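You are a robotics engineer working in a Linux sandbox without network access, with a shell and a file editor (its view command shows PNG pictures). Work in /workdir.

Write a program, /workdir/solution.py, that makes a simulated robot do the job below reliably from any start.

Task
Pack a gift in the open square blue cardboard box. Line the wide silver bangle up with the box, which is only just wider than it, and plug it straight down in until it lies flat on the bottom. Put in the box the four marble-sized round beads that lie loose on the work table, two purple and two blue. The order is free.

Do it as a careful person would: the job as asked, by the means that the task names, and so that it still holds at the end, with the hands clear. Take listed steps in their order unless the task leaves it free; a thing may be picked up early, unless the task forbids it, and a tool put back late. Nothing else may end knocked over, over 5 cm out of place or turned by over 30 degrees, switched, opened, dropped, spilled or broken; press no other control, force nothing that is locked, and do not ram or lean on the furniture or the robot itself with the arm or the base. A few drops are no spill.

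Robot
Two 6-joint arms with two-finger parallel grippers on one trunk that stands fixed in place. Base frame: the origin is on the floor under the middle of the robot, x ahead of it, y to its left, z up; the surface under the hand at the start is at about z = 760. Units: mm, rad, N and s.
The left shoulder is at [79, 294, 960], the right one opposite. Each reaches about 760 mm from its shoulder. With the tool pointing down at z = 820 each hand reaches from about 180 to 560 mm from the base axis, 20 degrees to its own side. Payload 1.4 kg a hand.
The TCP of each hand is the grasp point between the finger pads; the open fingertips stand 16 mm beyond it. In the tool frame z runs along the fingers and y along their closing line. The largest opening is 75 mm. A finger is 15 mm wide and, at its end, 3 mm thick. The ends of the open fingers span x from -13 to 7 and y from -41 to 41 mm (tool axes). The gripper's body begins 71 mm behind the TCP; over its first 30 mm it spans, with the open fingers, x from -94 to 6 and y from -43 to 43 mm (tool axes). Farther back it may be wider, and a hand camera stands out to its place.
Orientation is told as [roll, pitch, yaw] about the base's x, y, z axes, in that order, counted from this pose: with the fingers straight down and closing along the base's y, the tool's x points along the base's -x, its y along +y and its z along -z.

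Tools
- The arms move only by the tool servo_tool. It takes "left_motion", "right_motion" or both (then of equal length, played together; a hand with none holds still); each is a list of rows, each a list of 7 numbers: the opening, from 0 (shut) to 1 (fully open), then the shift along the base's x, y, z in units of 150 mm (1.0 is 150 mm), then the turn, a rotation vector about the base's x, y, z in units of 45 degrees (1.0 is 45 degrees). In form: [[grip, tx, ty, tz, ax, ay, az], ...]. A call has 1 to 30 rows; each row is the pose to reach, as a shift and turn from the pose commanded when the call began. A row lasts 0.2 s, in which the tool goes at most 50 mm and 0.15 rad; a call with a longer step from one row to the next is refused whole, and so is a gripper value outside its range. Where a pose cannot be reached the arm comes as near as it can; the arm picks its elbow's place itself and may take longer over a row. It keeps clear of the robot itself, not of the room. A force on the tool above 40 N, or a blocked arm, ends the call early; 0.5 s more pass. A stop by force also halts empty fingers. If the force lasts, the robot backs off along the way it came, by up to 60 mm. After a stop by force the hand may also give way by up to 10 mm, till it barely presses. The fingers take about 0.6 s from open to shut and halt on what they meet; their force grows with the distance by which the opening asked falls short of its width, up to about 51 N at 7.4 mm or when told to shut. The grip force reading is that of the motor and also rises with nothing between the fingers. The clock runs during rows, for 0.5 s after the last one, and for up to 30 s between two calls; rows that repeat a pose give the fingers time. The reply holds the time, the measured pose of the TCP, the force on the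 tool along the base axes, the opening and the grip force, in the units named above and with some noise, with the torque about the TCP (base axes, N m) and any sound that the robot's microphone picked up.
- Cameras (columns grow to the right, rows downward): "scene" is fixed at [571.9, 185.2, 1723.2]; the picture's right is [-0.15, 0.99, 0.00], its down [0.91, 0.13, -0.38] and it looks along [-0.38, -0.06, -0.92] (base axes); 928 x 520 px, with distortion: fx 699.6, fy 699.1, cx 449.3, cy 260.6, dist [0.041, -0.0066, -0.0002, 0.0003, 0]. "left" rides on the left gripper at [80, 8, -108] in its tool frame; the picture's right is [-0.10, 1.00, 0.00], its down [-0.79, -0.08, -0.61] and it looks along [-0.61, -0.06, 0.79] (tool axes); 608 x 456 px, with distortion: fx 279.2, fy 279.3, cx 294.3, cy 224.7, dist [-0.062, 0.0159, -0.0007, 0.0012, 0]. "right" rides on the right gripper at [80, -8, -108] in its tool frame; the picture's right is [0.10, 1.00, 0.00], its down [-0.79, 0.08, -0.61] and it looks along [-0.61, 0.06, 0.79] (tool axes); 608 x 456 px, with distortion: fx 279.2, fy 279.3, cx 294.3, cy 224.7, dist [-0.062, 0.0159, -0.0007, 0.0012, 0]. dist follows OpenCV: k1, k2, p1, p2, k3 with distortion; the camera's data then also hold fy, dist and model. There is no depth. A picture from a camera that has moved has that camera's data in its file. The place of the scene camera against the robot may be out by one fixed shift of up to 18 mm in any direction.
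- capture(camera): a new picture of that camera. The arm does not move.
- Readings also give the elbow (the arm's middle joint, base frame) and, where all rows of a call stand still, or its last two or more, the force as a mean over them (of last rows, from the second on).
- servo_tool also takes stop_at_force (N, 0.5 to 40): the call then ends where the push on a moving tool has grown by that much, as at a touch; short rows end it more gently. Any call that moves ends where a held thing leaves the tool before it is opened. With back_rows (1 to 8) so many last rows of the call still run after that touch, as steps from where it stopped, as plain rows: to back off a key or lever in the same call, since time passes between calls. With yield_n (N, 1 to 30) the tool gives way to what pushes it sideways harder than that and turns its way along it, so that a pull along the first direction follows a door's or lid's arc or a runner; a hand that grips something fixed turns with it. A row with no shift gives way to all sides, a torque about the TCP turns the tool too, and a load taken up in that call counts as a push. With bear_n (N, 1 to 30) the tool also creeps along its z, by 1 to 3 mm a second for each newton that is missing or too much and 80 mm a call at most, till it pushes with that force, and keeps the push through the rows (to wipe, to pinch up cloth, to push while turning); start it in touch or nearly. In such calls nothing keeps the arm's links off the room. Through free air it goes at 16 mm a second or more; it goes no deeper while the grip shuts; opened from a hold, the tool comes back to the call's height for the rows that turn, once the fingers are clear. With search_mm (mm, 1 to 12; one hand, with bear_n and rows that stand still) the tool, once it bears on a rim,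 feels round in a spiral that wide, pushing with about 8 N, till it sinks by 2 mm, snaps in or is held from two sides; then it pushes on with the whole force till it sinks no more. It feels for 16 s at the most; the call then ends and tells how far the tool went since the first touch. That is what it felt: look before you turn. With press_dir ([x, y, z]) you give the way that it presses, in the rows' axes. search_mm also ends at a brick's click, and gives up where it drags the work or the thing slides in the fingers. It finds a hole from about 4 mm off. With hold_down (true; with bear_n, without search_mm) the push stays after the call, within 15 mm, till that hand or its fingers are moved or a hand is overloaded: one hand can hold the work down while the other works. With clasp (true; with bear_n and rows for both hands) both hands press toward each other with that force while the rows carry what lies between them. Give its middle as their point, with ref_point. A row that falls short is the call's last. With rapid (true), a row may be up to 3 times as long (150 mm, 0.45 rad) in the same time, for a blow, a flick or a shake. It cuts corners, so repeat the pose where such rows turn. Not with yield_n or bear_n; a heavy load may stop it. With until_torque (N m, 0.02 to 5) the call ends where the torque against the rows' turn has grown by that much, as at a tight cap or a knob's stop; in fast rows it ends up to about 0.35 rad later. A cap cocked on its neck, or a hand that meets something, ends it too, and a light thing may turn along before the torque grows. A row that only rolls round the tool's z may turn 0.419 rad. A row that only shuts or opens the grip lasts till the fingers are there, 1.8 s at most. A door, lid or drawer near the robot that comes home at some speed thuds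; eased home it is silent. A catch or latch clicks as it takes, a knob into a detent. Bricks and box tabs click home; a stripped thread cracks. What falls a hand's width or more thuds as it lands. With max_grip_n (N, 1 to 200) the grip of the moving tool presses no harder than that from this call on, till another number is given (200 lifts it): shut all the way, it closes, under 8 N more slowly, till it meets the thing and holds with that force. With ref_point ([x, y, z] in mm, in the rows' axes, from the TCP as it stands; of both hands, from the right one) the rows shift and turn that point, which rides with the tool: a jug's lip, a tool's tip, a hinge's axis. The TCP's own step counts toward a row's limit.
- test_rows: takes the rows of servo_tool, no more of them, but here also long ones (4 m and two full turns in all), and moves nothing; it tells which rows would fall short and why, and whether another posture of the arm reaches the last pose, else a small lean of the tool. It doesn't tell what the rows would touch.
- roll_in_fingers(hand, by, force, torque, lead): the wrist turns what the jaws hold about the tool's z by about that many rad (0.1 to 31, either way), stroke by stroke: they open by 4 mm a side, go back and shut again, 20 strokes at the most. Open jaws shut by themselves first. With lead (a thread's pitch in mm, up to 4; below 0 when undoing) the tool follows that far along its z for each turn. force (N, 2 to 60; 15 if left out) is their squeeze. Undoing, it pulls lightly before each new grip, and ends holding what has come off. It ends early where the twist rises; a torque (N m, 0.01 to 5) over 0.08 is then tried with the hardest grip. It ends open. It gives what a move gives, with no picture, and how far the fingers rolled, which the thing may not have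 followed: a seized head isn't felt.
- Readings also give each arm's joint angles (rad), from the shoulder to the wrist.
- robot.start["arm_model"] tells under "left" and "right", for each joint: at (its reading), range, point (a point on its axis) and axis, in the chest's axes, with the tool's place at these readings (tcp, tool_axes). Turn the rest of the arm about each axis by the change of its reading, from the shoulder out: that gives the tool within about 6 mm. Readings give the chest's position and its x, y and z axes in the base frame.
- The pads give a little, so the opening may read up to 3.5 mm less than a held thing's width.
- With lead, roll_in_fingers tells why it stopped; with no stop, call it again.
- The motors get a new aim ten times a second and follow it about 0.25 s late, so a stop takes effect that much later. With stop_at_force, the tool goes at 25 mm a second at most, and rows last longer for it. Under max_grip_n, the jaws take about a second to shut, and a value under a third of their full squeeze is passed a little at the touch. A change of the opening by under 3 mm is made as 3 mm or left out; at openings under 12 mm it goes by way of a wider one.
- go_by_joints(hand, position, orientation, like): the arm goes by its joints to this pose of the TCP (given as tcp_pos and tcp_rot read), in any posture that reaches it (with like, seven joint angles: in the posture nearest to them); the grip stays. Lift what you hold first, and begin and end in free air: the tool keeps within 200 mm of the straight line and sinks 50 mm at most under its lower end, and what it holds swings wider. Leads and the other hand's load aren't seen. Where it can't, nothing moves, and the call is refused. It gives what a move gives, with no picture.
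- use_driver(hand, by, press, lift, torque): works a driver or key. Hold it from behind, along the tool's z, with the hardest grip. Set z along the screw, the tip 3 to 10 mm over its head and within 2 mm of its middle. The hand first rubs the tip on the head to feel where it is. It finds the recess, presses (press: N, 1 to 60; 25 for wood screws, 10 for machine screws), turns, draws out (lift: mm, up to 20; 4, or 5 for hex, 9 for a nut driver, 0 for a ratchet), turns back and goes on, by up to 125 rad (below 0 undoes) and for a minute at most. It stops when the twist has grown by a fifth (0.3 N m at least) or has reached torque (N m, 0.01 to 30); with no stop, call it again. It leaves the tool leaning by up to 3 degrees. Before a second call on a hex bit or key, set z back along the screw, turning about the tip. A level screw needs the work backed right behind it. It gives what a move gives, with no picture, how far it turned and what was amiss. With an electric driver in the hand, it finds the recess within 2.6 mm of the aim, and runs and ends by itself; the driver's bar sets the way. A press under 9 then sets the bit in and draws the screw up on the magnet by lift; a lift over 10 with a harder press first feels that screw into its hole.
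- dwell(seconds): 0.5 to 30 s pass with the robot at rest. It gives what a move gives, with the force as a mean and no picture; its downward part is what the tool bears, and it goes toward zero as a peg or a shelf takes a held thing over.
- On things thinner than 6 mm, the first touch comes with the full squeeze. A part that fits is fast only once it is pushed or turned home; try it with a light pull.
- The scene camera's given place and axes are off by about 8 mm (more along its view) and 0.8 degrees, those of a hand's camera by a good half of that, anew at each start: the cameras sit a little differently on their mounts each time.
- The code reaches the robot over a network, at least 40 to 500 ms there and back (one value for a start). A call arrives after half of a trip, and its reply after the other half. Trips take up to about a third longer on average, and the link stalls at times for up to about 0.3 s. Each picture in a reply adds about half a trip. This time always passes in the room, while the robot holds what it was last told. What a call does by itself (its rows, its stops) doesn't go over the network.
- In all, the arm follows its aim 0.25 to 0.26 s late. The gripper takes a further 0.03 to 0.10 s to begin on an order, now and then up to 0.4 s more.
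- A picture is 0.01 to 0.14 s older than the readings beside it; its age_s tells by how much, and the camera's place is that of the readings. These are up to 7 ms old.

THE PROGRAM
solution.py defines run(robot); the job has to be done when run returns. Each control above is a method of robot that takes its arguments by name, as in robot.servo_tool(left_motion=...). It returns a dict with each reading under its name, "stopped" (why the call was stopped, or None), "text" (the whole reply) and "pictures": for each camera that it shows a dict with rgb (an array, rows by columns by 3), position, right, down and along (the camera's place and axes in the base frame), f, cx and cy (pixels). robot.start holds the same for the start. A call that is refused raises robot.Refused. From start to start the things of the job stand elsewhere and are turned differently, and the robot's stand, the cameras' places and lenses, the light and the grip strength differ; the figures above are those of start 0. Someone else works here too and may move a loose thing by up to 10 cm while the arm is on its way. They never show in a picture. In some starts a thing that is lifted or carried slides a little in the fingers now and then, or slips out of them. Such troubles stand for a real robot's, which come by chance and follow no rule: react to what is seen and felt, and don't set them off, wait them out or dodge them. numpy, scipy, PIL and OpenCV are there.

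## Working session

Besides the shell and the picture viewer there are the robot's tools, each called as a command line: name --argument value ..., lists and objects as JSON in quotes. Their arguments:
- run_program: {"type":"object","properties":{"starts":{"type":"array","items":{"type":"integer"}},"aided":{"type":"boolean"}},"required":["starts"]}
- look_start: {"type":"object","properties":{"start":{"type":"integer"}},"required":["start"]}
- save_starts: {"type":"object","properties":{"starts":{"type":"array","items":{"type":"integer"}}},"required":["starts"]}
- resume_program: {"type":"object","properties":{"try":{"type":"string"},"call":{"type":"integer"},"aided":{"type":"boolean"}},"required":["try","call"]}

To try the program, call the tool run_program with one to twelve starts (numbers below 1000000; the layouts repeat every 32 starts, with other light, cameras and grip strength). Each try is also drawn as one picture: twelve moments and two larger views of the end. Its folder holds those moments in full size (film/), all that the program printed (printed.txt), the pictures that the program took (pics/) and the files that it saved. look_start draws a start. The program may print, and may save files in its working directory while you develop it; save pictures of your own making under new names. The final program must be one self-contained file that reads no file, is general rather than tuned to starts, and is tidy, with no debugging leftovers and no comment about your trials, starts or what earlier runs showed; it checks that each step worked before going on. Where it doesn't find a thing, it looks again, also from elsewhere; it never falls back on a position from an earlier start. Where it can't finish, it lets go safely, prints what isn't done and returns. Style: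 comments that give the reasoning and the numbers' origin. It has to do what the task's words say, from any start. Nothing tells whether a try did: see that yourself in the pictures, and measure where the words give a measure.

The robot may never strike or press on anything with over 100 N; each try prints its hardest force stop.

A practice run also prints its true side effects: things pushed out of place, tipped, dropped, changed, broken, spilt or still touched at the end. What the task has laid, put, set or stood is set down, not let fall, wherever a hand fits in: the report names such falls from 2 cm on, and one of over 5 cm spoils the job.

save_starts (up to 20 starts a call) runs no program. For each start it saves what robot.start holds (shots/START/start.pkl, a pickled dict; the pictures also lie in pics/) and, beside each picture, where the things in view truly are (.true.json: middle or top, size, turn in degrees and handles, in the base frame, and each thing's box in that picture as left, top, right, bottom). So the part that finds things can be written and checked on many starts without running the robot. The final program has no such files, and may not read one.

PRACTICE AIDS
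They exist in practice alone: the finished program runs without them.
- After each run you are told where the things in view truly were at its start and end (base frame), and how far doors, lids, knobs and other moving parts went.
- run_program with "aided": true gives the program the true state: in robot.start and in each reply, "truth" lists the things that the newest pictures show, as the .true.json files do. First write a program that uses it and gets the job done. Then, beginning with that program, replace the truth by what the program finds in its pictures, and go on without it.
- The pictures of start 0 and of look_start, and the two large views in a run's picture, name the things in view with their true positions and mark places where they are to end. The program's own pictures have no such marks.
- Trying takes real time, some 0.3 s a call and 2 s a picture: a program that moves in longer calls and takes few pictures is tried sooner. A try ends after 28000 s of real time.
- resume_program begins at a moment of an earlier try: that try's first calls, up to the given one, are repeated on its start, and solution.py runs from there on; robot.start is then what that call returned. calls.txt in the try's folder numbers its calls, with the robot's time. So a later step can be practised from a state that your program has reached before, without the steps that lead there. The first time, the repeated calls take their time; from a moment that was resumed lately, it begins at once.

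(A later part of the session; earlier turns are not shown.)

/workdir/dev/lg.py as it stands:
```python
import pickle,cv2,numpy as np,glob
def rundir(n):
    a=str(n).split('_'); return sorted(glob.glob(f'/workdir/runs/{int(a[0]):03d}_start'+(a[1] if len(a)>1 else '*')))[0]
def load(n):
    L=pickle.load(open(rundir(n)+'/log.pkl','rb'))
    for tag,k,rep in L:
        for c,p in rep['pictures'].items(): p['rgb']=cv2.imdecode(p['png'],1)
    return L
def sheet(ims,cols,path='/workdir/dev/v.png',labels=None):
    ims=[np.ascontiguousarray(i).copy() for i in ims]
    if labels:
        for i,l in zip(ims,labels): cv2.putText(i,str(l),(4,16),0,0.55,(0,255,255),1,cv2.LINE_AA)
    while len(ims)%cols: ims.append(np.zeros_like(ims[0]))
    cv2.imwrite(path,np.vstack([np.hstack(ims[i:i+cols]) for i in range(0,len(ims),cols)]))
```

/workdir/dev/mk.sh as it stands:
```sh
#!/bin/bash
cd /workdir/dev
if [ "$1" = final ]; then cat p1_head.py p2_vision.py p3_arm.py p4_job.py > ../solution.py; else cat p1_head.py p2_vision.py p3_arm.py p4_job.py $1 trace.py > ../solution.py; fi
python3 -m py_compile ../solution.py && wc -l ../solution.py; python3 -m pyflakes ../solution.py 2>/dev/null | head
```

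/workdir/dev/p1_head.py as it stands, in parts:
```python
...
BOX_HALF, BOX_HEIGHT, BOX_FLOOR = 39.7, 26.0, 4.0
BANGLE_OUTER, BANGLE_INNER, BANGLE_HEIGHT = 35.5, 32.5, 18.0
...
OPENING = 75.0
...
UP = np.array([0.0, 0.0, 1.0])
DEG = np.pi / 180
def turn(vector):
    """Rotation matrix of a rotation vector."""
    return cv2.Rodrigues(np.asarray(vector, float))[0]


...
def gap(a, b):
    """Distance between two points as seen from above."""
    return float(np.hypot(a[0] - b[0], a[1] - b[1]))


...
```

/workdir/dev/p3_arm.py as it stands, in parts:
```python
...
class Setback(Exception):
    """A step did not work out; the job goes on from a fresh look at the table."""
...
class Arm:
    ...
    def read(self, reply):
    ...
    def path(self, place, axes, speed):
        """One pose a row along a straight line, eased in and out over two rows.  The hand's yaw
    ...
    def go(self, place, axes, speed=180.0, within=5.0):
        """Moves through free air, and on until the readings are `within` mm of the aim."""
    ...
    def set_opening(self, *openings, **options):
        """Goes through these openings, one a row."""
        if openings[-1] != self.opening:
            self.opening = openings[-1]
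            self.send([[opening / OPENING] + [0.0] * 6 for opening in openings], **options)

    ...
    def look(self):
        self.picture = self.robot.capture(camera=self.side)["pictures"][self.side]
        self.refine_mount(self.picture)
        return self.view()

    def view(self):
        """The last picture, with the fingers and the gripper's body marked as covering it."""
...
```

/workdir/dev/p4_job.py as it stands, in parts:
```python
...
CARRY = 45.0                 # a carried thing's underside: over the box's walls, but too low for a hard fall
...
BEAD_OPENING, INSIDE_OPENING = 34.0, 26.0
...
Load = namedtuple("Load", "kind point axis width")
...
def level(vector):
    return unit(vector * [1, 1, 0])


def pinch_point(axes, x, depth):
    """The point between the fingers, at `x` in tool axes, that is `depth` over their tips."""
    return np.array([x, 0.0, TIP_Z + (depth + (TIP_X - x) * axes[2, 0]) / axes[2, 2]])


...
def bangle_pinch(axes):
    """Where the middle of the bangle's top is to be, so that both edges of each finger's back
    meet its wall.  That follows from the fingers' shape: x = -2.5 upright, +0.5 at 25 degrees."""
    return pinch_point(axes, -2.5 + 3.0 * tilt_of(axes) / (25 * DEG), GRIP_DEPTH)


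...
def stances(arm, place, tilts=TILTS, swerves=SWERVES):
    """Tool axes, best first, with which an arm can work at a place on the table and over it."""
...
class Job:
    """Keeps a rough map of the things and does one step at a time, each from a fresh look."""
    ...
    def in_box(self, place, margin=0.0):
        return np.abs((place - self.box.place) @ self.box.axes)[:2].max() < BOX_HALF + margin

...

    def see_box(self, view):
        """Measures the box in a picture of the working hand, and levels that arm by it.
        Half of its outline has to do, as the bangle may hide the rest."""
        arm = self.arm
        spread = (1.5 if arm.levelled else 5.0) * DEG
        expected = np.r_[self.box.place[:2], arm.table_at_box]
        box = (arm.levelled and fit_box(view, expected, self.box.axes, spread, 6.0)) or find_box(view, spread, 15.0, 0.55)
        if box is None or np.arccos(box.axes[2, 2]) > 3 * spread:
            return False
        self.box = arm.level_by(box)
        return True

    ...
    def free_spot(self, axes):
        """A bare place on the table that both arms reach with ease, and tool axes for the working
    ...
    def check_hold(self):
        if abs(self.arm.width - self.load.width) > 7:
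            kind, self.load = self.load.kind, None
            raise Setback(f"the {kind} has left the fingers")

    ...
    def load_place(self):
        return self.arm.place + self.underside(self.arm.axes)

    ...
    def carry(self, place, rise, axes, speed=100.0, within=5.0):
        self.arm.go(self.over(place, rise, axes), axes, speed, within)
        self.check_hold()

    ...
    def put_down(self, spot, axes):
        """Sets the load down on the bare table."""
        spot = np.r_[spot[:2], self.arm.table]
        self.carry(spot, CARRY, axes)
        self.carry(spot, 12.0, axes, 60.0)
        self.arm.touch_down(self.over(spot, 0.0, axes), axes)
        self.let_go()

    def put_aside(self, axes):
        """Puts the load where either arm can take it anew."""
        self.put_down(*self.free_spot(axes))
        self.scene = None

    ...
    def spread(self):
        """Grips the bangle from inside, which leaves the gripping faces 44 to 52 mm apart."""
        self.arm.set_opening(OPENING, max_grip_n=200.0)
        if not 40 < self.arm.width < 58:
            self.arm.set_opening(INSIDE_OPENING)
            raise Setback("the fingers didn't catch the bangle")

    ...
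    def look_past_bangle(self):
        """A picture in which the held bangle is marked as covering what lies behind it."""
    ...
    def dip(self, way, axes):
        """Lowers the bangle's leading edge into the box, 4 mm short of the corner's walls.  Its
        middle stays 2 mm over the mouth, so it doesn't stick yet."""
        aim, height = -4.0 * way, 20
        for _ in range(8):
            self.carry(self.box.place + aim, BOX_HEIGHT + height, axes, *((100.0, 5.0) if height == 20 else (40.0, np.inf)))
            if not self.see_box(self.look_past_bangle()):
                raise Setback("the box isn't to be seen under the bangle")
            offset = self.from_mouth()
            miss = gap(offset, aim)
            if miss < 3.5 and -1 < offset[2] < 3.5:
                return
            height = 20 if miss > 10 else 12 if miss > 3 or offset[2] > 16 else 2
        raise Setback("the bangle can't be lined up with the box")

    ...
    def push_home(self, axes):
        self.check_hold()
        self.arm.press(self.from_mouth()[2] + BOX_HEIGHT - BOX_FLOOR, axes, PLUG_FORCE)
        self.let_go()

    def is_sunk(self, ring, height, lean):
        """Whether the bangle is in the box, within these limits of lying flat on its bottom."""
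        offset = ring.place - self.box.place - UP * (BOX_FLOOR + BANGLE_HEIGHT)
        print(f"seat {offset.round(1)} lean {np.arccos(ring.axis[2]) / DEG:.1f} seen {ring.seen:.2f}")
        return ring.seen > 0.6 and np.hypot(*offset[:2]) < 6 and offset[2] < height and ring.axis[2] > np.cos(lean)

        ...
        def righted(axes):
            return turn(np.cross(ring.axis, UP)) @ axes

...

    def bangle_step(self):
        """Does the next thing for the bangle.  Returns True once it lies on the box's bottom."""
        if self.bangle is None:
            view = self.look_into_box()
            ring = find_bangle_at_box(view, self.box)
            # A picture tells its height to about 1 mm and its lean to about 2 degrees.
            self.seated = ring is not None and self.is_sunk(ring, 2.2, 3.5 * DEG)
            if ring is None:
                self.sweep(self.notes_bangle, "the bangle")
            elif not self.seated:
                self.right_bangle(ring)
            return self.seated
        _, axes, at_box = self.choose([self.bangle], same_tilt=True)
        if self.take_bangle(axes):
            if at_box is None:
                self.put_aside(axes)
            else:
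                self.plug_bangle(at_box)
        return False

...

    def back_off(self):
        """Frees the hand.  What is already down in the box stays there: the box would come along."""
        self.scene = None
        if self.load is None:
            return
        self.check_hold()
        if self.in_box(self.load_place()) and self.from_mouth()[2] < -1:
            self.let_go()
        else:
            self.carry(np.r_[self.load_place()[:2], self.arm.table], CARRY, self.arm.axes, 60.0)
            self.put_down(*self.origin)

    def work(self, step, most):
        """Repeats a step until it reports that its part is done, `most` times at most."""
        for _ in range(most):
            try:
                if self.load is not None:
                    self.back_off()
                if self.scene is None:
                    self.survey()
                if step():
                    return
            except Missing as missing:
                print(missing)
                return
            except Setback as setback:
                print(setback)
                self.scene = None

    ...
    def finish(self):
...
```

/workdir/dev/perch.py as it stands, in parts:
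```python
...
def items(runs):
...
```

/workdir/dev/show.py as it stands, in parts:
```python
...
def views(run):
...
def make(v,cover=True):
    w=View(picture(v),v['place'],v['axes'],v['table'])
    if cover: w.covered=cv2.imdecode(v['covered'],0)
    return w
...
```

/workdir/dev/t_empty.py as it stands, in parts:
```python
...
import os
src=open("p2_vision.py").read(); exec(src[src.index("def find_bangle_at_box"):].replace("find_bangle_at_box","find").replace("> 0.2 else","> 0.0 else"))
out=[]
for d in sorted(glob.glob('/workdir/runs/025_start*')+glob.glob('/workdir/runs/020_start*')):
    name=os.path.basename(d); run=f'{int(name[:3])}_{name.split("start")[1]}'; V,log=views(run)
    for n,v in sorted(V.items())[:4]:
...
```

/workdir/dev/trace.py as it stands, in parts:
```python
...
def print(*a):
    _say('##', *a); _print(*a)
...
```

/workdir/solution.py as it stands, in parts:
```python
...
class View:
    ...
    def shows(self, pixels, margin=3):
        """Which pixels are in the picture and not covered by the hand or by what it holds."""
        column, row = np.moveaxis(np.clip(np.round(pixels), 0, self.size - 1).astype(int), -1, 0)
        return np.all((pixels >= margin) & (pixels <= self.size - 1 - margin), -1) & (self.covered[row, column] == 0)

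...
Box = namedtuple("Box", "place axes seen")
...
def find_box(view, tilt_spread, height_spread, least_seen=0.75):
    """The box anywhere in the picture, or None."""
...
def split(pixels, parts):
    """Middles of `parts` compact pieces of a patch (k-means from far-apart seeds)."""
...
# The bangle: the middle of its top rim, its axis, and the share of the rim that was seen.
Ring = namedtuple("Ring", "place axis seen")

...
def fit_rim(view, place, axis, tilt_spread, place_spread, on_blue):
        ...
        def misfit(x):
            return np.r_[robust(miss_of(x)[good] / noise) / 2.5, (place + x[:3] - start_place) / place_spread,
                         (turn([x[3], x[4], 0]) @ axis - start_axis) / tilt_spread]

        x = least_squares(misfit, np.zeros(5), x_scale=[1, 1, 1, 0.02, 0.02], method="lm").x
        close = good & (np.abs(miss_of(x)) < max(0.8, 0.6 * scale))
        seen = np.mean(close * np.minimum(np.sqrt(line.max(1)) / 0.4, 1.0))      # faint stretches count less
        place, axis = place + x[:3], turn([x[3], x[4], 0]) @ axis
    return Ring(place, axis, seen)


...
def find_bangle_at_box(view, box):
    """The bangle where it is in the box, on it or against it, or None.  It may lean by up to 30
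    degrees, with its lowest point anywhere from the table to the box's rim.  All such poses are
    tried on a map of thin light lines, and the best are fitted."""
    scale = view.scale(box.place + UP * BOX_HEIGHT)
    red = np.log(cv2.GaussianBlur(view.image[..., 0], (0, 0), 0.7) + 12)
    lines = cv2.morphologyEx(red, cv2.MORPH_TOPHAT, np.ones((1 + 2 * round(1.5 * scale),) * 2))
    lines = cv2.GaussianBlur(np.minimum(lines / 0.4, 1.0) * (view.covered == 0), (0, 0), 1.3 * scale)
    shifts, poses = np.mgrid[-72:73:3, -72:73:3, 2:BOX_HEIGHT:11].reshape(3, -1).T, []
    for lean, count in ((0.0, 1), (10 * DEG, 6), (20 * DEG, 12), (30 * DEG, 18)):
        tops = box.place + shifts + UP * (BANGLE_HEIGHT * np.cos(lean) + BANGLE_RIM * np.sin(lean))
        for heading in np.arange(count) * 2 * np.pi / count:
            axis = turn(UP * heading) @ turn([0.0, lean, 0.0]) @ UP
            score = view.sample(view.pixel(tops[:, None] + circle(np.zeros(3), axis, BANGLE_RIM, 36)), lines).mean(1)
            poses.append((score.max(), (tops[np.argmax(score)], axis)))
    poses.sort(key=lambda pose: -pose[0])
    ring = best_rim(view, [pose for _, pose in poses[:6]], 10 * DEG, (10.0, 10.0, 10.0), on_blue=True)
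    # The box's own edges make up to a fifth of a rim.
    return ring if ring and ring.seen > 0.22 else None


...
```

run_program --starts '[1,2,4,5,6,7]' --aided true

```text
start 1: the program ran to its end; ended at 152 s after 112 calls; force stops 0; side effects: none; picture: runs/028_start1/film.png
truly, at the start (base frame, mm): silver bangle middle [380.0, 260.0, 769.0], turned 3.0 degrees; gift box middle [414.0, 48.0, 773.0], turned -94.0 degrees; large amethyst bead middle [313.0, -301.0, 768.0], turned 20.0 degrees; large amethyst bead middle [266.0, 387.0, 768.0], turned 56.0 degrees; large lapis bead middle [296.0, -238.0, 768.0], turned -101.0 degrees; large lapis bead middle [287.0, -132.0, 768.0], turned -18.0 degrees; round pendant blank middle [566.0, -82.0, 761.0], turned -90.0 degrees; peacock pendant middle [588.0, -3.0, 766.0], turned -90.0 degrees; chain-nose pliers middle [580.0, 97.0, 764.0], turned -90.0 degrees; round-nose pliers handle middle [589.0, -265.0, 764.0], turned to -0.0 degrees (shut 17.0, open 0.0); stone bead link middle [609.0, -18.0, 764.0], turned -90.0 degrees; wire-wrapped silk bead middle [626.0, -44.0, 765.0], turned -91.0 degrees; stone bead link middle [609.0, 13.0, 764.0], turned 90.0 degrees; stone bead link middle [639.0, -68.0, 764.0], turned 174.0 degrees; round-nose pliers middle [613.0, -292.0, 764.0], turned 28.0 degrees; howlite bead middle [560.0, -355.0, 764.0], turned 4.0 degrees
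truly, at the end (base frame, mm): silver bangle middle [349.0, 118.0, 785.0], turned -24.0 degrees; gift box middle [346.0, 58.0, 773.0], turned -94.0 degrees; large amethyst bead middle [313.0, -301.0, 768.0], turned 20.0 degrees; large amethyst bead middle [266.0, 387.0, 768.0], turned 56.0 degrees; large lapis bead middle [296.0, -238.0, 768.0], turned -101.0 degrees; large lapis bead middle [287.0, -132.0, 768.0], turned -18.0 degrees; leather polishing block middle [570.0, -530.0, 772.0], turned -20.0 degrees; copper disc middle [565.0, 585.0, 761.0], turned -90.0 degrees; howlite bead middle [560.0, -355.0, 764.0], turned 4.0 degrees; turquoise bead middle [575.0, 405.0, 764.0], turned -43.0 degrees; copper disc middle [605.0, 600.0, 761.0], turned -90.0 degrees; flat-nose pliers middle [607.0, 323.0, 764.0], turned -18.0 degrees
truly, parts that move: round-nose pliers handle turns from 17 (shut) to 0 (open) degrees: -0 at the start, -0 to -0 on the way, -0 at the end; chain-nose pliers handle turns from 17 (shut) to 0 (open) degrees: -0 at the start, -0 to -0 on the way, -0 at the end; flat-nose pliers handle turns from 17 (shut) to 0 (open) degrees: -0 at the start, -0 to -0 on the way, -0 at the end; caliper slide slides from 0 (shut) to 100 (open) mm: 22 at the start, 22 to 22 on the way, 22 at the end; kitchen scale tare button slides from 0 (shut) to 2 (open) mm: -0 at the start, -0 to -0 on the way, -0 at the end
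phase near
dropped
the bangle has left the fingers
the bangle isn't where it was seen
the bangle can't be found
Not done: the bangle isn't seen on the bottom of the box.
Not done: only 0 of the 4 beads are seen in the box.

start 2: the program ran to its end; ended at 113 s after 62 calls; force stops 0; side effects: none; picture: runs/028_start2/film.png
truly, at the start (base frame, mm): silver bangle middle [484.0, 127.0, 769.0], turned -60.0 degrees; gift box middle [496.0, 6.0, 773.0], turned 68.0 degrees; large amethyst bead middle [495.0, -247.0, 768.0], turned -170.0 degrees; large amethyst bead middle [401.0, 363.0, 768.0], turned 63.0 degrees; large lapis bead middle [361.0, -200.0, 768.0], turned 163.0 degrees; large lapis bead middle [478.0, -115.0, 768.0], turned -39.0 degrees; round pendant blank middle [616.0, -132.0, 761.0], turned -90.0 degrees; peacock pendant middle [638.0, -53.0, 766.0], turned -90.0 degrees; stone bead link middle [659.0, -68.0, 764.0], turned -90.0 degrees; chain-nose pliers middle [630.0, 47.0, 764.0], turned -90.0 degrees; stone bead link middle [659.0, -37.0, 764.0], turned 90.0 degrees; wire-wrapped silk bead middle [676.0, -94.0, 765.0], turned -91.0 degrees; round-nose pliers handle middle [639.0, -315.0, 764.0], turned to -0.0 degrees (shut 17.0, open 0.0); flat-nose pliers middle [657.0, 273.0, 764.0], turned -18.0 degrees
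truly, at the end (base frame, mm): silver bangle middle [493.0, 9.0, 773.0], turned -75.0 degrees; gift box middle [493.0, 8.0, 773.0], turned 68.0 degrees; large amethyst bead middle [495.0, -247.0, 768.0], turned -170.0 degrees; large amethyst bead middle [401.0, 363.0, 768.0], turned 63.0 degrees; large lapis bead middle [361.0, -200.0, 768.0], turned 163.0 degrees; large lapis bead middle [478.0, -115.0, 768.0], turned -39.0 degrees; leather polishing block middle [620.0, -580.0, 772.0], turned -20.0 degrees; howlite bead middle [610.0, -405.0, 764.0], turned 4.0 degrees
truly, parts that move: round-nose pliers handle turns from 17 (shut) to 0 (open) degrees: -0 at the start, -0 to -0 on the way, -0 at the end; chain-nose pliers handle turns from 17 (shut) to 0 (open) degrees: -0 at the start, -0 to -0 on the way, -0 at the end; flat-nose pliers handle turns from 17 (shut) to 0 (open) degrees: -0 at the start, -0 to -0 on the way, -0 at the end
phase h20
dropped
the bangle has left the fingers
seat [-2.9 -2.1 11. ] lean 17.1 seen 0.75
seat [-2.9 -2.1 11. ] lean 17.1 seen 0.75
loose False 24.73899593660883
seat [0.2 0.8 0.2] lean 0.2 seen 0.86
Not done: only 0 of the 4 beads are seen in the box.

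start 4: the program ran to its end; ended at 136 s after 79 calls; force stops 0; side effects: gift box was pushed out of place; picture: runs/028_start4/film.png
truly, at the start (base frame, mm): silver bangle middle [415.0, 219.0, 769.0], turned -154.0 degrees; gift box middle [400.0, 99.0, 773.0], turned -13.0 degrees; large amethyst bead middle [444.0, -73.0, 768.0], turned 154.0 degrees; large amethyst bead middle [374.0, 376.0, 768.0], turned 71.0 degrees; large lapis bead middle [326.0, -343.0, 768.0], turned -115.0 degrees; large lapis bead middle [351.0, -215.0, 768.0], turned 129.0 degrees; chain-nose pliers middle [630.0, 147.0, 764.0], turned -90.0 degrees; peacock pendant middle [638.0, 47.0, 766.0], turned -90.0 degrees; round pendant blank middle [616.0, -32.0, 761.0], turned -90.0 degrees; chain-nose pliers handle middle [666.0, 155.0, 764.0], turned to -0.0 degrees (shut 17.0, open 0.0); stone bead link middle [659.0, 63.0, 764.0], turned 90.0 degrees; stone bead link middle [659.0, 32.0, 764.0], turned -90.0 degrees; wire-wrapped silk bead middle [683.0, 84.0, 765.0], turned -128.0 degrees; round-nose pliers handle middle [639.0, -215.0, 764.0], turned to -0.0 degrees (shut 17.0, open 0.0)
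truly, at the end (base frame, mm): silver bangle middle [404.0, 222.0, 773.0], turned -152.0 degrees; gift box middle [405.0, 220.0, 773.0], turned 5.0 degrees; large amethyst bead middle [444.0, -73.0, 768.0], turned 154.0 degrees; large amethyst bead middle [374.0, 376.0, 768.0], turned 71.0 degrees; large lapis bead middle [326.0, -343.0, 768.0], turned -115.0 degrees; large lapis bead middle [351.0, -215.0, 768.0], turned 129.0 degrees; leather polishing block middle [620.0, -480.0, 772.0], turned -20.0 degrees; turquoise bead middle [625.0, 455.0, 764.0], turned -43.0 degrees
truly, parts that move: chain-nose pliers handle turns from 17 (shut) to 0 (open) degrees: -0 at the start, -0 to -0 on the way, -0 at the end; round-nose pliers handle turns from 17 (shut) to 0 (open) degrees: -0 at the start, -0 to -0 on the way, -0 at the end; flat-nose pliers handle turns from 17 (shut) to 0 (open) degrees: -0 at the start, -0 to -0 on the way, -0 at the end
phase h2
dropped
the box isn't to be seen under the bangle
seat [-1.7 -1.2 17.3] lean 12.2 seen 0.71
seat [-1.7 -1.2 17.3] lean 12.2 seen 0.71
loose False None
seat [-0.4  1.6  0.3] lean 0.5 seen 0.89
Not done: only 0 of the 4 beads are seen in the box.

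start 5: the program ran to its end; ended at 164 s after 98 calls; force stops 0; side effects: none; picture: runs/028_start5/film.png
truly, at the start (base frame, mm): silver bangle middle [390.0, 85.0, 769.0], turned -42.0 degrees; gift box middle [354.0, -109.0, 773.0], turned 83.0 degrees; large amethyst bead middle [343.0, -247.0, 768.0], turned -40.0 degrees; large amethyst bead middle [446.0, 268.0, 768.0], turned 79.0 degrees; large lapis bead middle [406.0, -257.0, 768.0], turned -53.0 degrees; large lapis bead middle [422.0, -113.0, 768.0], turned 19.0 degrees; round pendant blank middle [616.0, -132.0, 761.0], turned -90.0 degrees; round-nose pliers handle middle [639.0, -315.0, 764.0], turned to -0.0 degrees (shut 17.0, open 0.0); peacock pendant middle [638.0, -53.0, 766.0], turned -90.0 degrees; round-nose pliers middle [663.0, -342.0, 764.0], turned 28.0 degrees; copper disc middle [615.0, 535.0, 761.0], turned -90.0 degrees; turquoise bead middle [625.0, 355.0, 764.0], turned -43.0 degrees; stone bead link middle [659.0, -68.0, 764.0], turned -90.0 degrees; steel bench block middle [640.0, 470.0, 769.0], turned -84.0 degrees; wire-wrapped silk bead middle [676.0, -94.0, 765.0], turned -91.0 degrees; stone bead link middle [689.0, -118.0, 764.0], turned 174.0 degrees
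truly, at the end (base frame, mm): silver bangle middle [335.0, -101.0, 773.0], turned -113.0 degrees; gift box middle [335.0, -100.0, 773.0], turned 83.0 degrees; large amethyst bead middle [343.0, -247.0, 768.0], turned -40.0 degrees; large amethyst bead middle [446.0, 268.0, 768.0], turned 79.0 degrees; large lapis bead middle [406.0, -257.0, 768.0], turned -53.0 degrees; large lapis bead middle [422.0, -113.0, 768.0], turned 19.0 degrees; copper disc middle [615.0, 535.0, 761.0], turned -90.0 degrees; leather polishing block middle [620.0, -580.0, 772.0], turned -20.0 degrees; howlite bead middle [610.0, -405.0, 764.0], turned 4.0 degrees; steel bench block middle [640.0, 470.0, 769.0], turned -84.0 degrees
truly, parts that move: round-nose pliers handle turns from 17 (shut) to 0 (open) degrees: -0 at the start, -0 to -0 on the way, -0 at the end; chain-nose pliers handle turns from 17 (shut) to 0 (open) degrees: -0 at the start, -0 to -0 on the way, -0 at the end
phase edge
dropped
the bangle has left the fingers
seat [-0.6 13.9 14.5] lean 25.8 seen 0.67
seat [-0.6 13.9 14.5] lean 25.8 seen 0.67
loose True 0.15596556932405292
shove moved 3.8 along 3.1 across 1.5 height 1.4
level [-15.9   4.  -12.1] 13.3 1.7
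seat [-0.2 -0.3  0.2] lean 0.2 seen 0.85
Not done: only 0 of the 4 beads are seen in the box.

start 6: the program ran to its end; ended at 98 s after 54 calls; force stops 1, the hardest at 40 N; side effects: none; picture: runs/028_start6/film.png
truly, at the start (base frame, mm): silver bangle middle [572.0, 180.0, 769.0], turned 54.0 degrees; gift box middle [489.0, 11.0, 773.0], turned -121.0 degrees; large amethyst bead middle [529.0, -111.0, 768.0], turned -75.0 degrees; large amethyst bead middle [464.0, 362.0, 768.0], turned -29.0 degrees; large lapis bead middle [562.0, -248.0, 768.0], turned -147.0 degrees; large lapis bead middle [399.0, -128.0, 768.0], turned 121.0 degrees
truly, at the end (base frame, mm): silver bangle middle [480.0, 12.0, 773.0], turned 37.0 degrees; gift box middle [480.0, 12.0, 773.0], turned -117.0 degrees; large amethyst bead middle [529.0, -111.0, 768.0], turned -75.0 degrees; large amethyst bead middle [464.0, 362.0, 768.0], turned -29.0 degrees; large lapis bead middle [562.0, -248.0, 768.0], turned -147.0 degrees; large lapis bead middle [399.0, -128.0, 768.0], turned 121.0 degrees
truly, parts that move: chain-nose pliers handle turns from 17 (shut) to 0 (open) degrees: -0 at the start, -0 to -0 on the way, -0 at the end; flat-nose pliers handle turns from 17 (shut) to 0 (open) degrees: -0 at the start, -0 to -0 on the way, -0 at the end
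phase shove
shove moved 6.1 along 1.2 across -1.6 height -1.5
dropped
level [ -7.2   3.4 -13.9] 6.1 3.4
seat [-0.6  0.3  0.3] lean 1.6 seen 0.94
Not done: only 0 of the 4 beads are seen in the box.

start 7: the program ran to its end; ended at 92 s after 53 calls; force stops 0; side effects: none; picture: runs/028_start7/film.png
truly, at the start (base frame, mm): silver bangle middle [425.0, 197.0, 769.0], turned -160.0 degrees; gift box middle [360.0, -37.0, 773.0], turned -1.0 degrees; large amethyst bead middle [357.0, -112.0, 768.0], turned -134.0 degrees; large amethyst bead middle [455.0, 306.0, 768.0], turned -79.0 degrees; large lapis bead middle [328.0, -175.0, 768.0], turned -144.0 degrees; large lapis bead middle [364.0, -180.0, 768.0], turned 100.0 degrees; round pendant blank middle [566.0, -82.0, 761.0], turned -90.0 degrees; peacock pendant middle [588.0, -3.0, 766.0], turned -90.0 degrees; round-nose pliers handle middle [589.0, -265.0, 764.0], turned to -0.0 degrees (shut 17.0, open 0.0); stone bead link middle [609.0, -18.0, 764.0], turned -90.0 degrees; wire-wrapped silk bead middle [626.0, -44.0, 765.0], turned -91.0 degrees; stone bead link middle [609.0, 13.0, 764.0], turned 90.0 degrees; stone bead link middle [639.0, -68.0, 764.0], turned 174.0 degrees; round-nose pliers middle [613.0, -292.0, 764.0], turned 28.0 degrees; howlite bead middle [560.0, -355.0, 764.0], turned 4.0 degrees; turquoise bead middle [575.0, 405.0, 764.0], turned -43.0 degrees
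truly, at the end (base frame, mm): silver bangle middle [350.0, -46.0, 773.0], turned 168.0 degrees; gift box middle [350.0, -45.0, 773.0], turned -1.0 degrees; large amethyst bead middle [357.0, -112.0, 768.0], turned -134.0 degrees; large amethyst bead middle [455.0, 306.0, 768.0], turned -79.0 degrees; large lapis bead middle [328.0, -175.0, 768.0], turned -144.0 degrees; large lapis bead middle [364.0, -180.0, 768.0], turned 100.0 degrees; leather polishing block middle [570.0, -530.0, 772.0], turned -20.0 degrees; copper disc middle [565.0, 585.0, 761.0], turned -90.0 degrees; steel bench block middle [590.0, 520.0, 769.0], turned -84.0 degrees; howlite bead middle [560.0, -355.0, 764.0], turned 4.0 degrees; turquoise bead middle [575.0, 405.0, 764.0], turned -43.0 degrees; copper disc middle [605.0, 600.0, 761.0], turned -90.0 degrees; flat-nose pliers middle [607.0, 323.0, 764.0], turned -18.0 degrees; copper disc middle [632.0, 573.0, 761.0], turned -90.0 degrees; flat-nose pliers handle middle [610.0, 358.0, 764.0], turned to -0.0 degrees (shut 17.0, open 0.0)
truly, parts that move: round-nose pliers handle turns from 17 (shut) to 0 (open) degrees: -0 at the start, -0 to -0 on the way, -0 at the end; flat-nose pliers handle turns from 17 (shut) to 0 (open) degrees: -0 at the start, -0 to -0 on the way, -0 at the end; chain-nose pliers handle turns from 17 (shut) to 0 (open) degrees: -0 at the start, -0 to -0 on the way, -0 at the end
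phase h20
dropped
the bangle has left the fingers
seat [ 2.   2.3 12.5] lean 10.9 seen 0.60
seat [ 2.   2.3 12.5] lean 10.9 seen 0.60
loose False 23.457964528692855
seat [-0.3 -0.4 -0. ] lean 1.3 seen 0.83
Not done: only 0 of the 4 beads are seen in the box.
```

```bash
cd /workdir/dev; python3 tt.py 28_1 26 58 | grep -v " to \[" | cut -c1-260; echo; python3 tt.py 28_4 24 40 | cut -c1-220; python3 t_tilt.py 28_1
```

```text
[26] t=45 l opening 20 -> 20.3 force 0.0 moved [3.4 0.1 2.3] F [-2.1, 1.3, 0.3]
[27] t=46 l opening 75 -> 74.9 force 0.0 moved [3.3 -0.7 2.1] F [-0.7, 2.2, 1.5]
## dropped
[28] left TRUE ban(349,115,796/3) box(346,58,773/0)
## the bangle has left the fingers
[30] scene TRUE ban(349,118,785/29) box(346,58,773/0) | Box [348.4 50.4 754.2] yaw 85.2 lean [-0.2 0] 0.90 |  | None | Bead [313.9 -303 768] | Bead [297.9 -240.2 768] | Bead [289.8 -135.5 768] | Bead [275.4 380.1 768]
[32] left TRUE ban(349,118,785/29) box(346,58,773/0) | None | Box [347.7 68.9 756.1] yaw 86.9 lean [0.3 -0.4] 0.84 |  | None
[35] left TRUE ban(349,118,785/29) box(346,58,773/0) | None
[38] left TRUE ban(349,118,785/29) box(346,58,773/0) | None
[41] left TRUE ban(349,118,785/29) box(346,58,773/0) | Ring [355.1 118.8 777] lean [0.2 0.2] 0.07
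[44] left TRUE ban(349,118,785/29) box(346,58,773/0) | None
[47] left TRUE ban(349,118,785/29) box(346,58,773/0) | Ring [361.1 132.3 766.5] lean [-0 0.6] 0.17
[54] left TRUE ban(349,118,785/29) box(346,58,773/0) | Box [350 69.1 755.3] yaw 87.1 lean [-0.2 0.3] 0.87 | 

[24] left TRUE ban(415,219,769/0) box(400,99,773/0) | Ring [413.4 216.2 778.5] lean [0.4 0.2] 0.14
[25] t=43 l to [412.2 217.4 828.1] rpy [-0 -10 -13.5] err [-0.8 0.5 -3.4] F [0.1, 1.1, -4.0] w 51.1
[26] t=46 l to [397.3 95.6 828.2] rpy [12.9 -16.2 -34.1] err [-2.6 1.4 -2.1] F [-3.3, 2.9, 0.0] w 51.1
[27] left TRUE ban(401,102,812/13) box(400,99,773/0) | Box [398.8 94.9 760.5] yaw 76.0 lean [0.8 -0.5] 0.99
[28] t=48 l to [397.6 95.2 821] rpy [12.9 -16.2 -34.1] err [-1.7 0.6 -0.8] F [-3.0, 3.9, 0.0] w 51.1
[29] left TRUE ban(402,101,805/13) box(400,99,773/0) | Box [399.4 94.1 761.1] yaw 76.0 lean [-0.1 -0.1] 0.99
[30] t=49 l to [397.3 94.8 811] rpy [12.9 -16.2 -34.1] err [-1 1.3 -0.7] F [-2.8, 1.9, 0.5] w 51.1
[31] t=51 l opening 20 -> 20.1 force 0.0 moved [1.1 -0.5 -1] F [0.2, 0.3, 0.2]
[32] t=57 l opening 75 -> 54.9 force 0.1 moved [-0.2 -0.4 0.1] F [-0.1, 1.5, 0.2]
## dropped
[33] left TRUE ban(405,104,788/18) box(404,103,773/0)
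[34] left TRUE ban(405,104,788/18) box(404,103,773/0) | Box [402.9 98.1 761.1] yaw 77.2 lean [-0.2 -0.2] 1.00
[35] t=59 l to [399.3 97.9 827.7] rpy [12.9 -16.2 -34.1] err [-1.4 -1 -1.8] F [-3.8, 2.9, -3.1] w 54.9
[36] left TRUE ban(404,103,804/18) box(403,103,789/0) | Box [403.5 99.4 777.4] yaw 77.0 lean [0.1 0.3] 0.97
[37] t=62 l to [400.1 99.6 844.3] rpy [12.9 -16.2 -34.1] err [0.3 -0.7 -1.7] F [0.3, -0.7, -4.1] w 54.9
[38] left TRUE ban(406,105,821/18) box(405,104,806/0) | None | None
## the box isn't to be seen under the bangle
[39] t=64 l to [400.4 98.9 851.3] rpy [12.9 -16.3 -34.2] err [-0.5 0.4 -1.4] F [0.0, -0.5, -4.6] w 54.9
[40] t=66 l to [412.2 217.4 852.2] rpy [-0 -10 -13.5] err [0.1 -0.9 0.1] F [-0.9, -0.3, -1.8] w 54.9
28_1 32 true [ 3. 60. 25.] 29 | est (array([ 4., 60., 23.]), 23, 0.2) 0.18 1.2s
```

```bash
cd /workdir/dev; cat > t_tilt2.py <<'E'
from perch import *
import os
src=open("p2_vision.py").read()
src=src[src.index("Ring = namedtuple"):].replace('"place axis seen")','"place axis seen share")').replace("return Ring(place, axis, seen)","return Ring(place, axis, seen, close.sum()/max(view.shows(pixels).sum(),80))").replace("> 0.22 else","> 0.0 else")
exec(src)
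def fmt(r,box): return r and ((r.place-r.axis*9-box.place).round().tolist(),round(np.arccos(r.axis[2])/DEG),round(float(r.seen),2),round(float(r.share),2))
last=None
for run,n,b,box,tb,tr in items('27_1 28_1 27_4 27_5 27_6 27_7 28_5'.split()):
    if b['pic']['f']>500 or tr.get('tilt',0)<8: continue
    w=make(b); r=find_bangle_at_box(w,box)
    print(run,n,'true',np.array(tr['centre'])-tb['centre']+UP*13,tr.get('tilt',0),'|',fmt(r,box))
out=[]
for d in sorted(glob.glob('/workdir/runs/025_start*')+glob.glob('/workdir/runs/020_start*')):
    name=os.path.basename(d); run=f'{int(name[:3])}_{name.split("start")[1]}'; V,log=views(run)
    for n,v in sorted(V.items())[:4]:
        b=v.get('before'); boxes=b and [x for k,x in b['found'] if k=='Box']
        if not boxes: continue
        w=make(b); box=Box(*boxes[-1]); r=find_bangle_at_box(w,box)
        if r: out.append(fmt(r,box)[2:])
print(out)
E
python3 t_tilt2.py; cd ..; for r in runs/025_start* runs/026_start*; do python3 - $r <<'E'
import re,sys
z=[]
for l in open(sys.argv[1]+'/trace.txt'):
    m=re.search(r'(?:fit|find)_box Box \[ *\S+ +\S+ +(\S+) *\]',l)
    if m: z.append(float(m.group(1)))
    if '## shove' in l: break
print([round(b-a) for a,b in zip(z[2:],z[3:])],end=' ')
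E
done
```

```text
27_1 33 true [-28.  50.  24.] 27 | ([-28.0, 50.0, 23.0], 35, 0.31, 0.61)
27_1 60 true [-57.  47.  22.] 24 | ([-55.0, 48.0, 23.0], 28, 0.29, 0.53)
27_1 123 true [-46.  43.  23.] 26 | ([-40.0, 38.0, 10.0], 24, 0.34, 0.64)
27_1 135 true [-46.  43.  23.] 26 | ([-41.0, 36.0, 12.0], 20, 0.39, 0.59)
27_1 177 true [ 0.  0. 24.] 20 | ([1.0, -0.0, 25.0], 20, 0.69, 0.8)
28_1 32 true [ 3. 60. 25.] 29 | ([4.0, 60.0, 23.0], 23, 0.2, 0.45)
28_1 54 true [ 3. 60. 25.] 29 | ([-0.0, 60.0, 26.0], 28, 0.25, 0.44)
28_1 68 true [ 3. 60. 25.] 29 | ([3.0, 60.0, 23.0], 24, 0.2, 0.41)
27_4 36 true [ 3. 14. 26.] 23 | ([3.0, 14.0, 27.0], 24, 0.39, 0.61)
27_5 32 true [ 1. 18. 27.] 25 | ([-1.0, 19.0, 29.0], 26, 0.61, 0.77)
27_5 34 true [ 1. 18. 27.] 25 | ([0.0, 18.0, 29.0], 26, 0.66, 0.78)
27_5 41 true [ 1. 18. 27.] 25 | ([2.0, 20.0, 29.0], 26, 0.59, 0.86)
27_5 45 true [ 1. 18. 27.] 25 | ([-0.0, 18.0, 29.0], 26, 0.63, 0.81)
27_6 58 true [-1.  0. 29.] 10 | ([-5.0, 9.0, 38.0], 13, 0.25, 0.43)
27_6 60 true [-1.  0. 29.] 10 | ([-2.0, 1.0, 30.0], 10, 0.53, 0.69)
27_7 32 true [ 1.  2. 27.] 13 | ([-0.0, 0.0, 29.0], 12, 0.51, 0.71)
27_7 34 true [ 1.  2. 27.] 13 | ([-0.0, 1.0, 28.0], 13, 0.53, 0.72)
28_5 31 true [ 0. 18. 27.] 25 | ([-1.0, 18.0, 28.0], 25, 0.63, 0.75)
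28_5 33 true [ 0. 18. 27.] 25 | ([0.0, 18.0, 27.0], 25, 0.66, 0.78)
[(0.11, 0.21), (0.07, 0.18), (0.08, 0.19), (0.12, 0.28), (0.19, 0.36), (0.15, 0.26), (0.13, 0.3), (0.13, 0.38), (0.13, 0.23), (0.11, 0.19), (0.04, 0.1), (0.1, 0.31), (0.18, 0.4), (0.12, 0.23), (0.1, 0.23), (0.09, 0.17), (0.12, 0.19), (0.12, 0.17), (0.11, 0.2), (0.12, 0.25), (0.15, 0.28)]
[1, -1, 0, 0, 0] [1, -1, 0, 0] [-14, 12, 0, 1, -1, -1, 0, 0] [0, 0, -1, 0] [0, -1, 0, 0] [1, 0, 0, 0, 0, 0, 0] [0, 0, -1, 0, 0] [1, -1, 0, 0, 0] [-1, 0, 0, 0] [0, -1, 0, 0] [1, -1, 1] [0, 0, 0, 0, 1] [-13, 11, 0, 0, 0, 0, 0, 0] [1, 0, 0, 0] [0, 0, 0, 1, 0] [2, -3, -1, 0, 0, 1] [0, 0, -1, 0] 
```

```bash
cd /workdir/dev; python3 - <<'E'
s=open('p2_vision.py').read()
s=s.replace("    # The box's own edges make up to a fifth of a rim.\n    return ring if ring and ring.seen > 0.22 else None","    # The box's own edges make up to an eighth of a rim; against the table a true one is faint.\n    return ring if ring and ring.seen > 0.16 else None")
open('p2_vision.py','w').write(s)
s=open('p4_job.py').read()
s=s.replace('''    def see_box(self, view):
        """Measures the box in a picture of the working hand, and levels that arm by it.
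        Half of its outline has to do, as the bangle may hide the rest."""''','''    def see_box(self, view, lifted_by=np.inf):
        """Measures the box in a picture of the working hand, and levels that arm by it, unless it
        is tipped or `lifted_by` so much.  Half of its outline has to do: the bangle hides the rest."""''')
s=s.replace("if box is None or np.arccos(box.axes[2, 2]) > 3 * spread:","if box is None or np.arccos(box.axes[2, 2]) > 3 * spread or box.place[2] > expected[2] + lifted_by:")
s=s.replace('''            if not self.see_box(self.look_past_bangle()):
                raise Setback("the box isn't to be seen under the bangle")''','''            if not self.see_box(self.look_past_bangle(), lifted_by=8.0):
                raise Setback("the box isn't seen on the table under the bangle")''')
a=s.index('    def is_sunk(self'); b=s.index('    def bangle_step(self')
s=s[:a]+'''    def lift_off(self):
        """Lifts the bangle straight off the box.  If the light box comes along, the fit already
        holds, so the bangle is pushed home instead.  Returns whether it is still in the hand."""
        arm = self.arm
        self.carry(np.r_[self.load_place()[:2], arm.table_at_box], CARRY, arm.axes, 40.0)
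        box = find_box(self.look_past_bangle(), 5 * DEG, 25.0, 0.5)
        print("lift_off", box and box.place[2] - arm.table_at_box)
        if box is None or box.place[2] > arm.table_at_box + 12:
            self.push_home(righted(arm.axes, arm.axes @ self.load.axis))
        return self.load is not None

    def is_sunk(self, ring, height, lean):
        """Whether the bangle is in the box, within these limits of lying flat on its bottom."""
        offset = ring.place - self.box.place - UP * (BOX_FLOOR + BANGLE_HEIGHT)
        print(f"seat {offset.round(1)} lean {np.arccos(ring.axis[2]) / DEG:.1f} seen {ring.seen:.2f}")
        return ring.seen > 0.6 and np.hypot(*offset[:2]) < 6 and offset[2] < height and ring.axis[2] > np.cos(lean)

    def grip_at_box(self, ring):
        """Grips a bangle that may lean, with the closing line along its level diameter, so that
        it sits in the fingers as a flat one does."""
        def misfit(axes):
            up = righted(axes, ring.axis)[2]
            return max(abs(up[1]) + 0.5 * abs(up[0] + np.sin(12 * DEG)), 0.08)

        def place(height):
            return ring.place + ring.axis * height - axes @ bangle_pinch(righted(axes, ring.axis))

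        arm = self.arm
        axes = min(stances(arm, ring.place), key=misfit, default=None)
        if axes is None:
            raise Setback(f"the {arm.side} arm doesn't reach the bangle")
        for height in (40.0, 25.0):
            arm.go(place(height), axes, 60.0)
            ring = find_bangle_at_box(arm.look(), self.box)
            if ring is None:
                raise Setback("the bangle isn't at the box")
        arm.set_opening(INSIDE_OPENING)
        arm.go(place(0.0), axes, 40.0, np.inf)
        point, axis = arm.axes.T @ (ring.place - arm.place) * [1, 0, 1], arm.axes.T @ ring.axis
        self.spread()
        self.load = Load("bangle", point, axis, arm.width)

    def right_bangle(self, ring):
        """A bangle that only stands too high is pushed home.  One that leans on the rim would jam
        under a push, so it is put back on the table for a new start."""
        self.grip_at_box(ring)
        axes = righted(self.arm.axes, self.arm.axes @ self.load.axis)
        self.origin = self.free_spot(axes)
        if self.is_sunk(ring, 12.0, 8 * DEG):
            self.push_home(axes)
        elif self.lift_off():
            self.put_aside(axes)

'''+s[b:]
s=s.replace('''def pinch_point(''','''def righted(axes, axis):
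    """Tool axes, turned so that `axis`, which leans by up to 30 degrees, comes upright."""
    return turn(np.cross(axis, UP)) @ axes


def pinch_point(''')
a=s.index('    def back_off(self'); b=s.index('    def work(self')
s=s[:a]+'''    def back_off(self):
        """Frees the hand: the load goes back to where it was taken."""
        self.scene = None
        if self.load is None:
            return
        self.check_hold()
        if self.load.kind == "bangle" and self.in_box(self.load_place(), BANGLE_OUTER) and not self.lift_off():
            return
        self.carry(np.r_[self.load_place()[:2], self.arm.table], CARRY, self.arm.axes, 60.0)
        self.put_down(*self.origin)

'''+s[b:]
open('p4_job.py','w').write(s)
E
grep -n "self.origin" p4_job.py
```

```text
74:        self.origin = None                   # where it was taken, and with which tool axes
355:        self.origin, self.bangle = (top, axes), None
499:        self.origin = self.free_spot(axes)
559:        self.load, self.origin = Load("bead", point, None, arm.width), (bead, axes)
646:        self.put_down(*self.origin)
```

```bash
cd /workdir/dev; python3 - <<'E'
s=open('p4_job.py').read()
s=s.replace('''        arm.set_opening(INSIDE_OPENING)
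        arm.go(place(0.0), axes, 40.0, np.inf)
''','''        self.origin = self.free_spot(righted(axes, ring.axis))
        arm.set_opening(INSIDE_OPENING)
        arm.go(place(0.0), axes, 40.0, np.inf)
''')
s=s.replace('''        axes = righted(self.arm.axes, self.arm.axes @ self.load.axis)
        self.origin = self.free_spot(axes)
        if self.is_sunk(ring, 12.0, 8 * DEG):
            self.push_home(axes)
        elif self.lift_off():
            self.put_aside(axes)
''','''        if self.is_sunk(ring, 12.0, 8 * DEG):
            self.push_home(self.levelling())
        else:
            self.back_off()
''')
s=s.replace('''            self.push_home(righted(arm.axes, arm.axes @ self.load.axis))
''','''            self.push_home(self.levelling())
''')
s=s.replace('''    def lift_off(self):''','''    def levelling(self):
        """Tool axes near the present ones that hold the bangle level."""
        return righted(self.arm.axes, self.arm.axes @ self.load.axis)

    def lift_off(self):''')
s=s.replace("self.origin = None                   # where it was taken, and with which tool axes","self.origin = None                   # where to put it back, and with which tool axes")
s=s.replace('"""Frees the hand: the load goes back to where it was taken."""','"""Frees the hand: the load goes back on the table."""')
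open('p4_job.py','w').write(s)
E
cat > inject.py <<'E'

# ---- dev: drop the bangle or a bead once, at a phase chosen by layout
def run(robot):
    job = Job(robot)
    box = [t for t in robot.start['truth'] if t['name'] == 'gift box'][0]['centre']
    PH = {(299, 93): 'bangle near', (414, 48): 'bangle near', (496, 6): 'bangle edge', (435, -146): 'bangle h20', (400, 99): 'bangle h2',
          (351, -75): 'bead half', (465, 106): 'bead wall', (472, 121): 'bead over', (532, 51): 'bead h4', (354, -109): 'bead wall', (360, -37): 'bead half'}
    kind, phase = PH[min(PH, key=lambda k: gap(k, box))].split()
    print('phase', kind, phase)
    state = dict(done=False)
    carry = job.carry
    def drop():
        state['done'] = True
        a = job.arm
        if kind == 'bangle': a.set_opening(20.0); a.set_opening(OPENING)
        else: a.set_opening(13.0, 16.0, 20.0); a.set_opening(0.0)
        print('dropped'); a.look()
        job.check_hold()
    def new_carry(place, rise, axes, *a):
        if not state['done'] and job.load.kind == kind and job.in_box(place):
            here = job.load_place(); d = level(here - place)
            if phase in ('half', 'near', 'edge', 'wall'):
                carry(place + d * dict(half=85, near=52, edge=30, wall=41)[phase], rise, axes); drop()
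            carry(place, rise, axes, *a)
            if phase in (f'h{rise - BOX_HEIGHT:.0f}', 'over'): drop()
        else: carry(place, rise, axes, *a)
    job.carry = new_carry
    job.work(job.bangle_step, 12)
    if kind == 'bead': job.work(job.bead_step, 30)
    job.finish()
E
./mk.sh inject.py
```

```text
1661 ../solution.py
```

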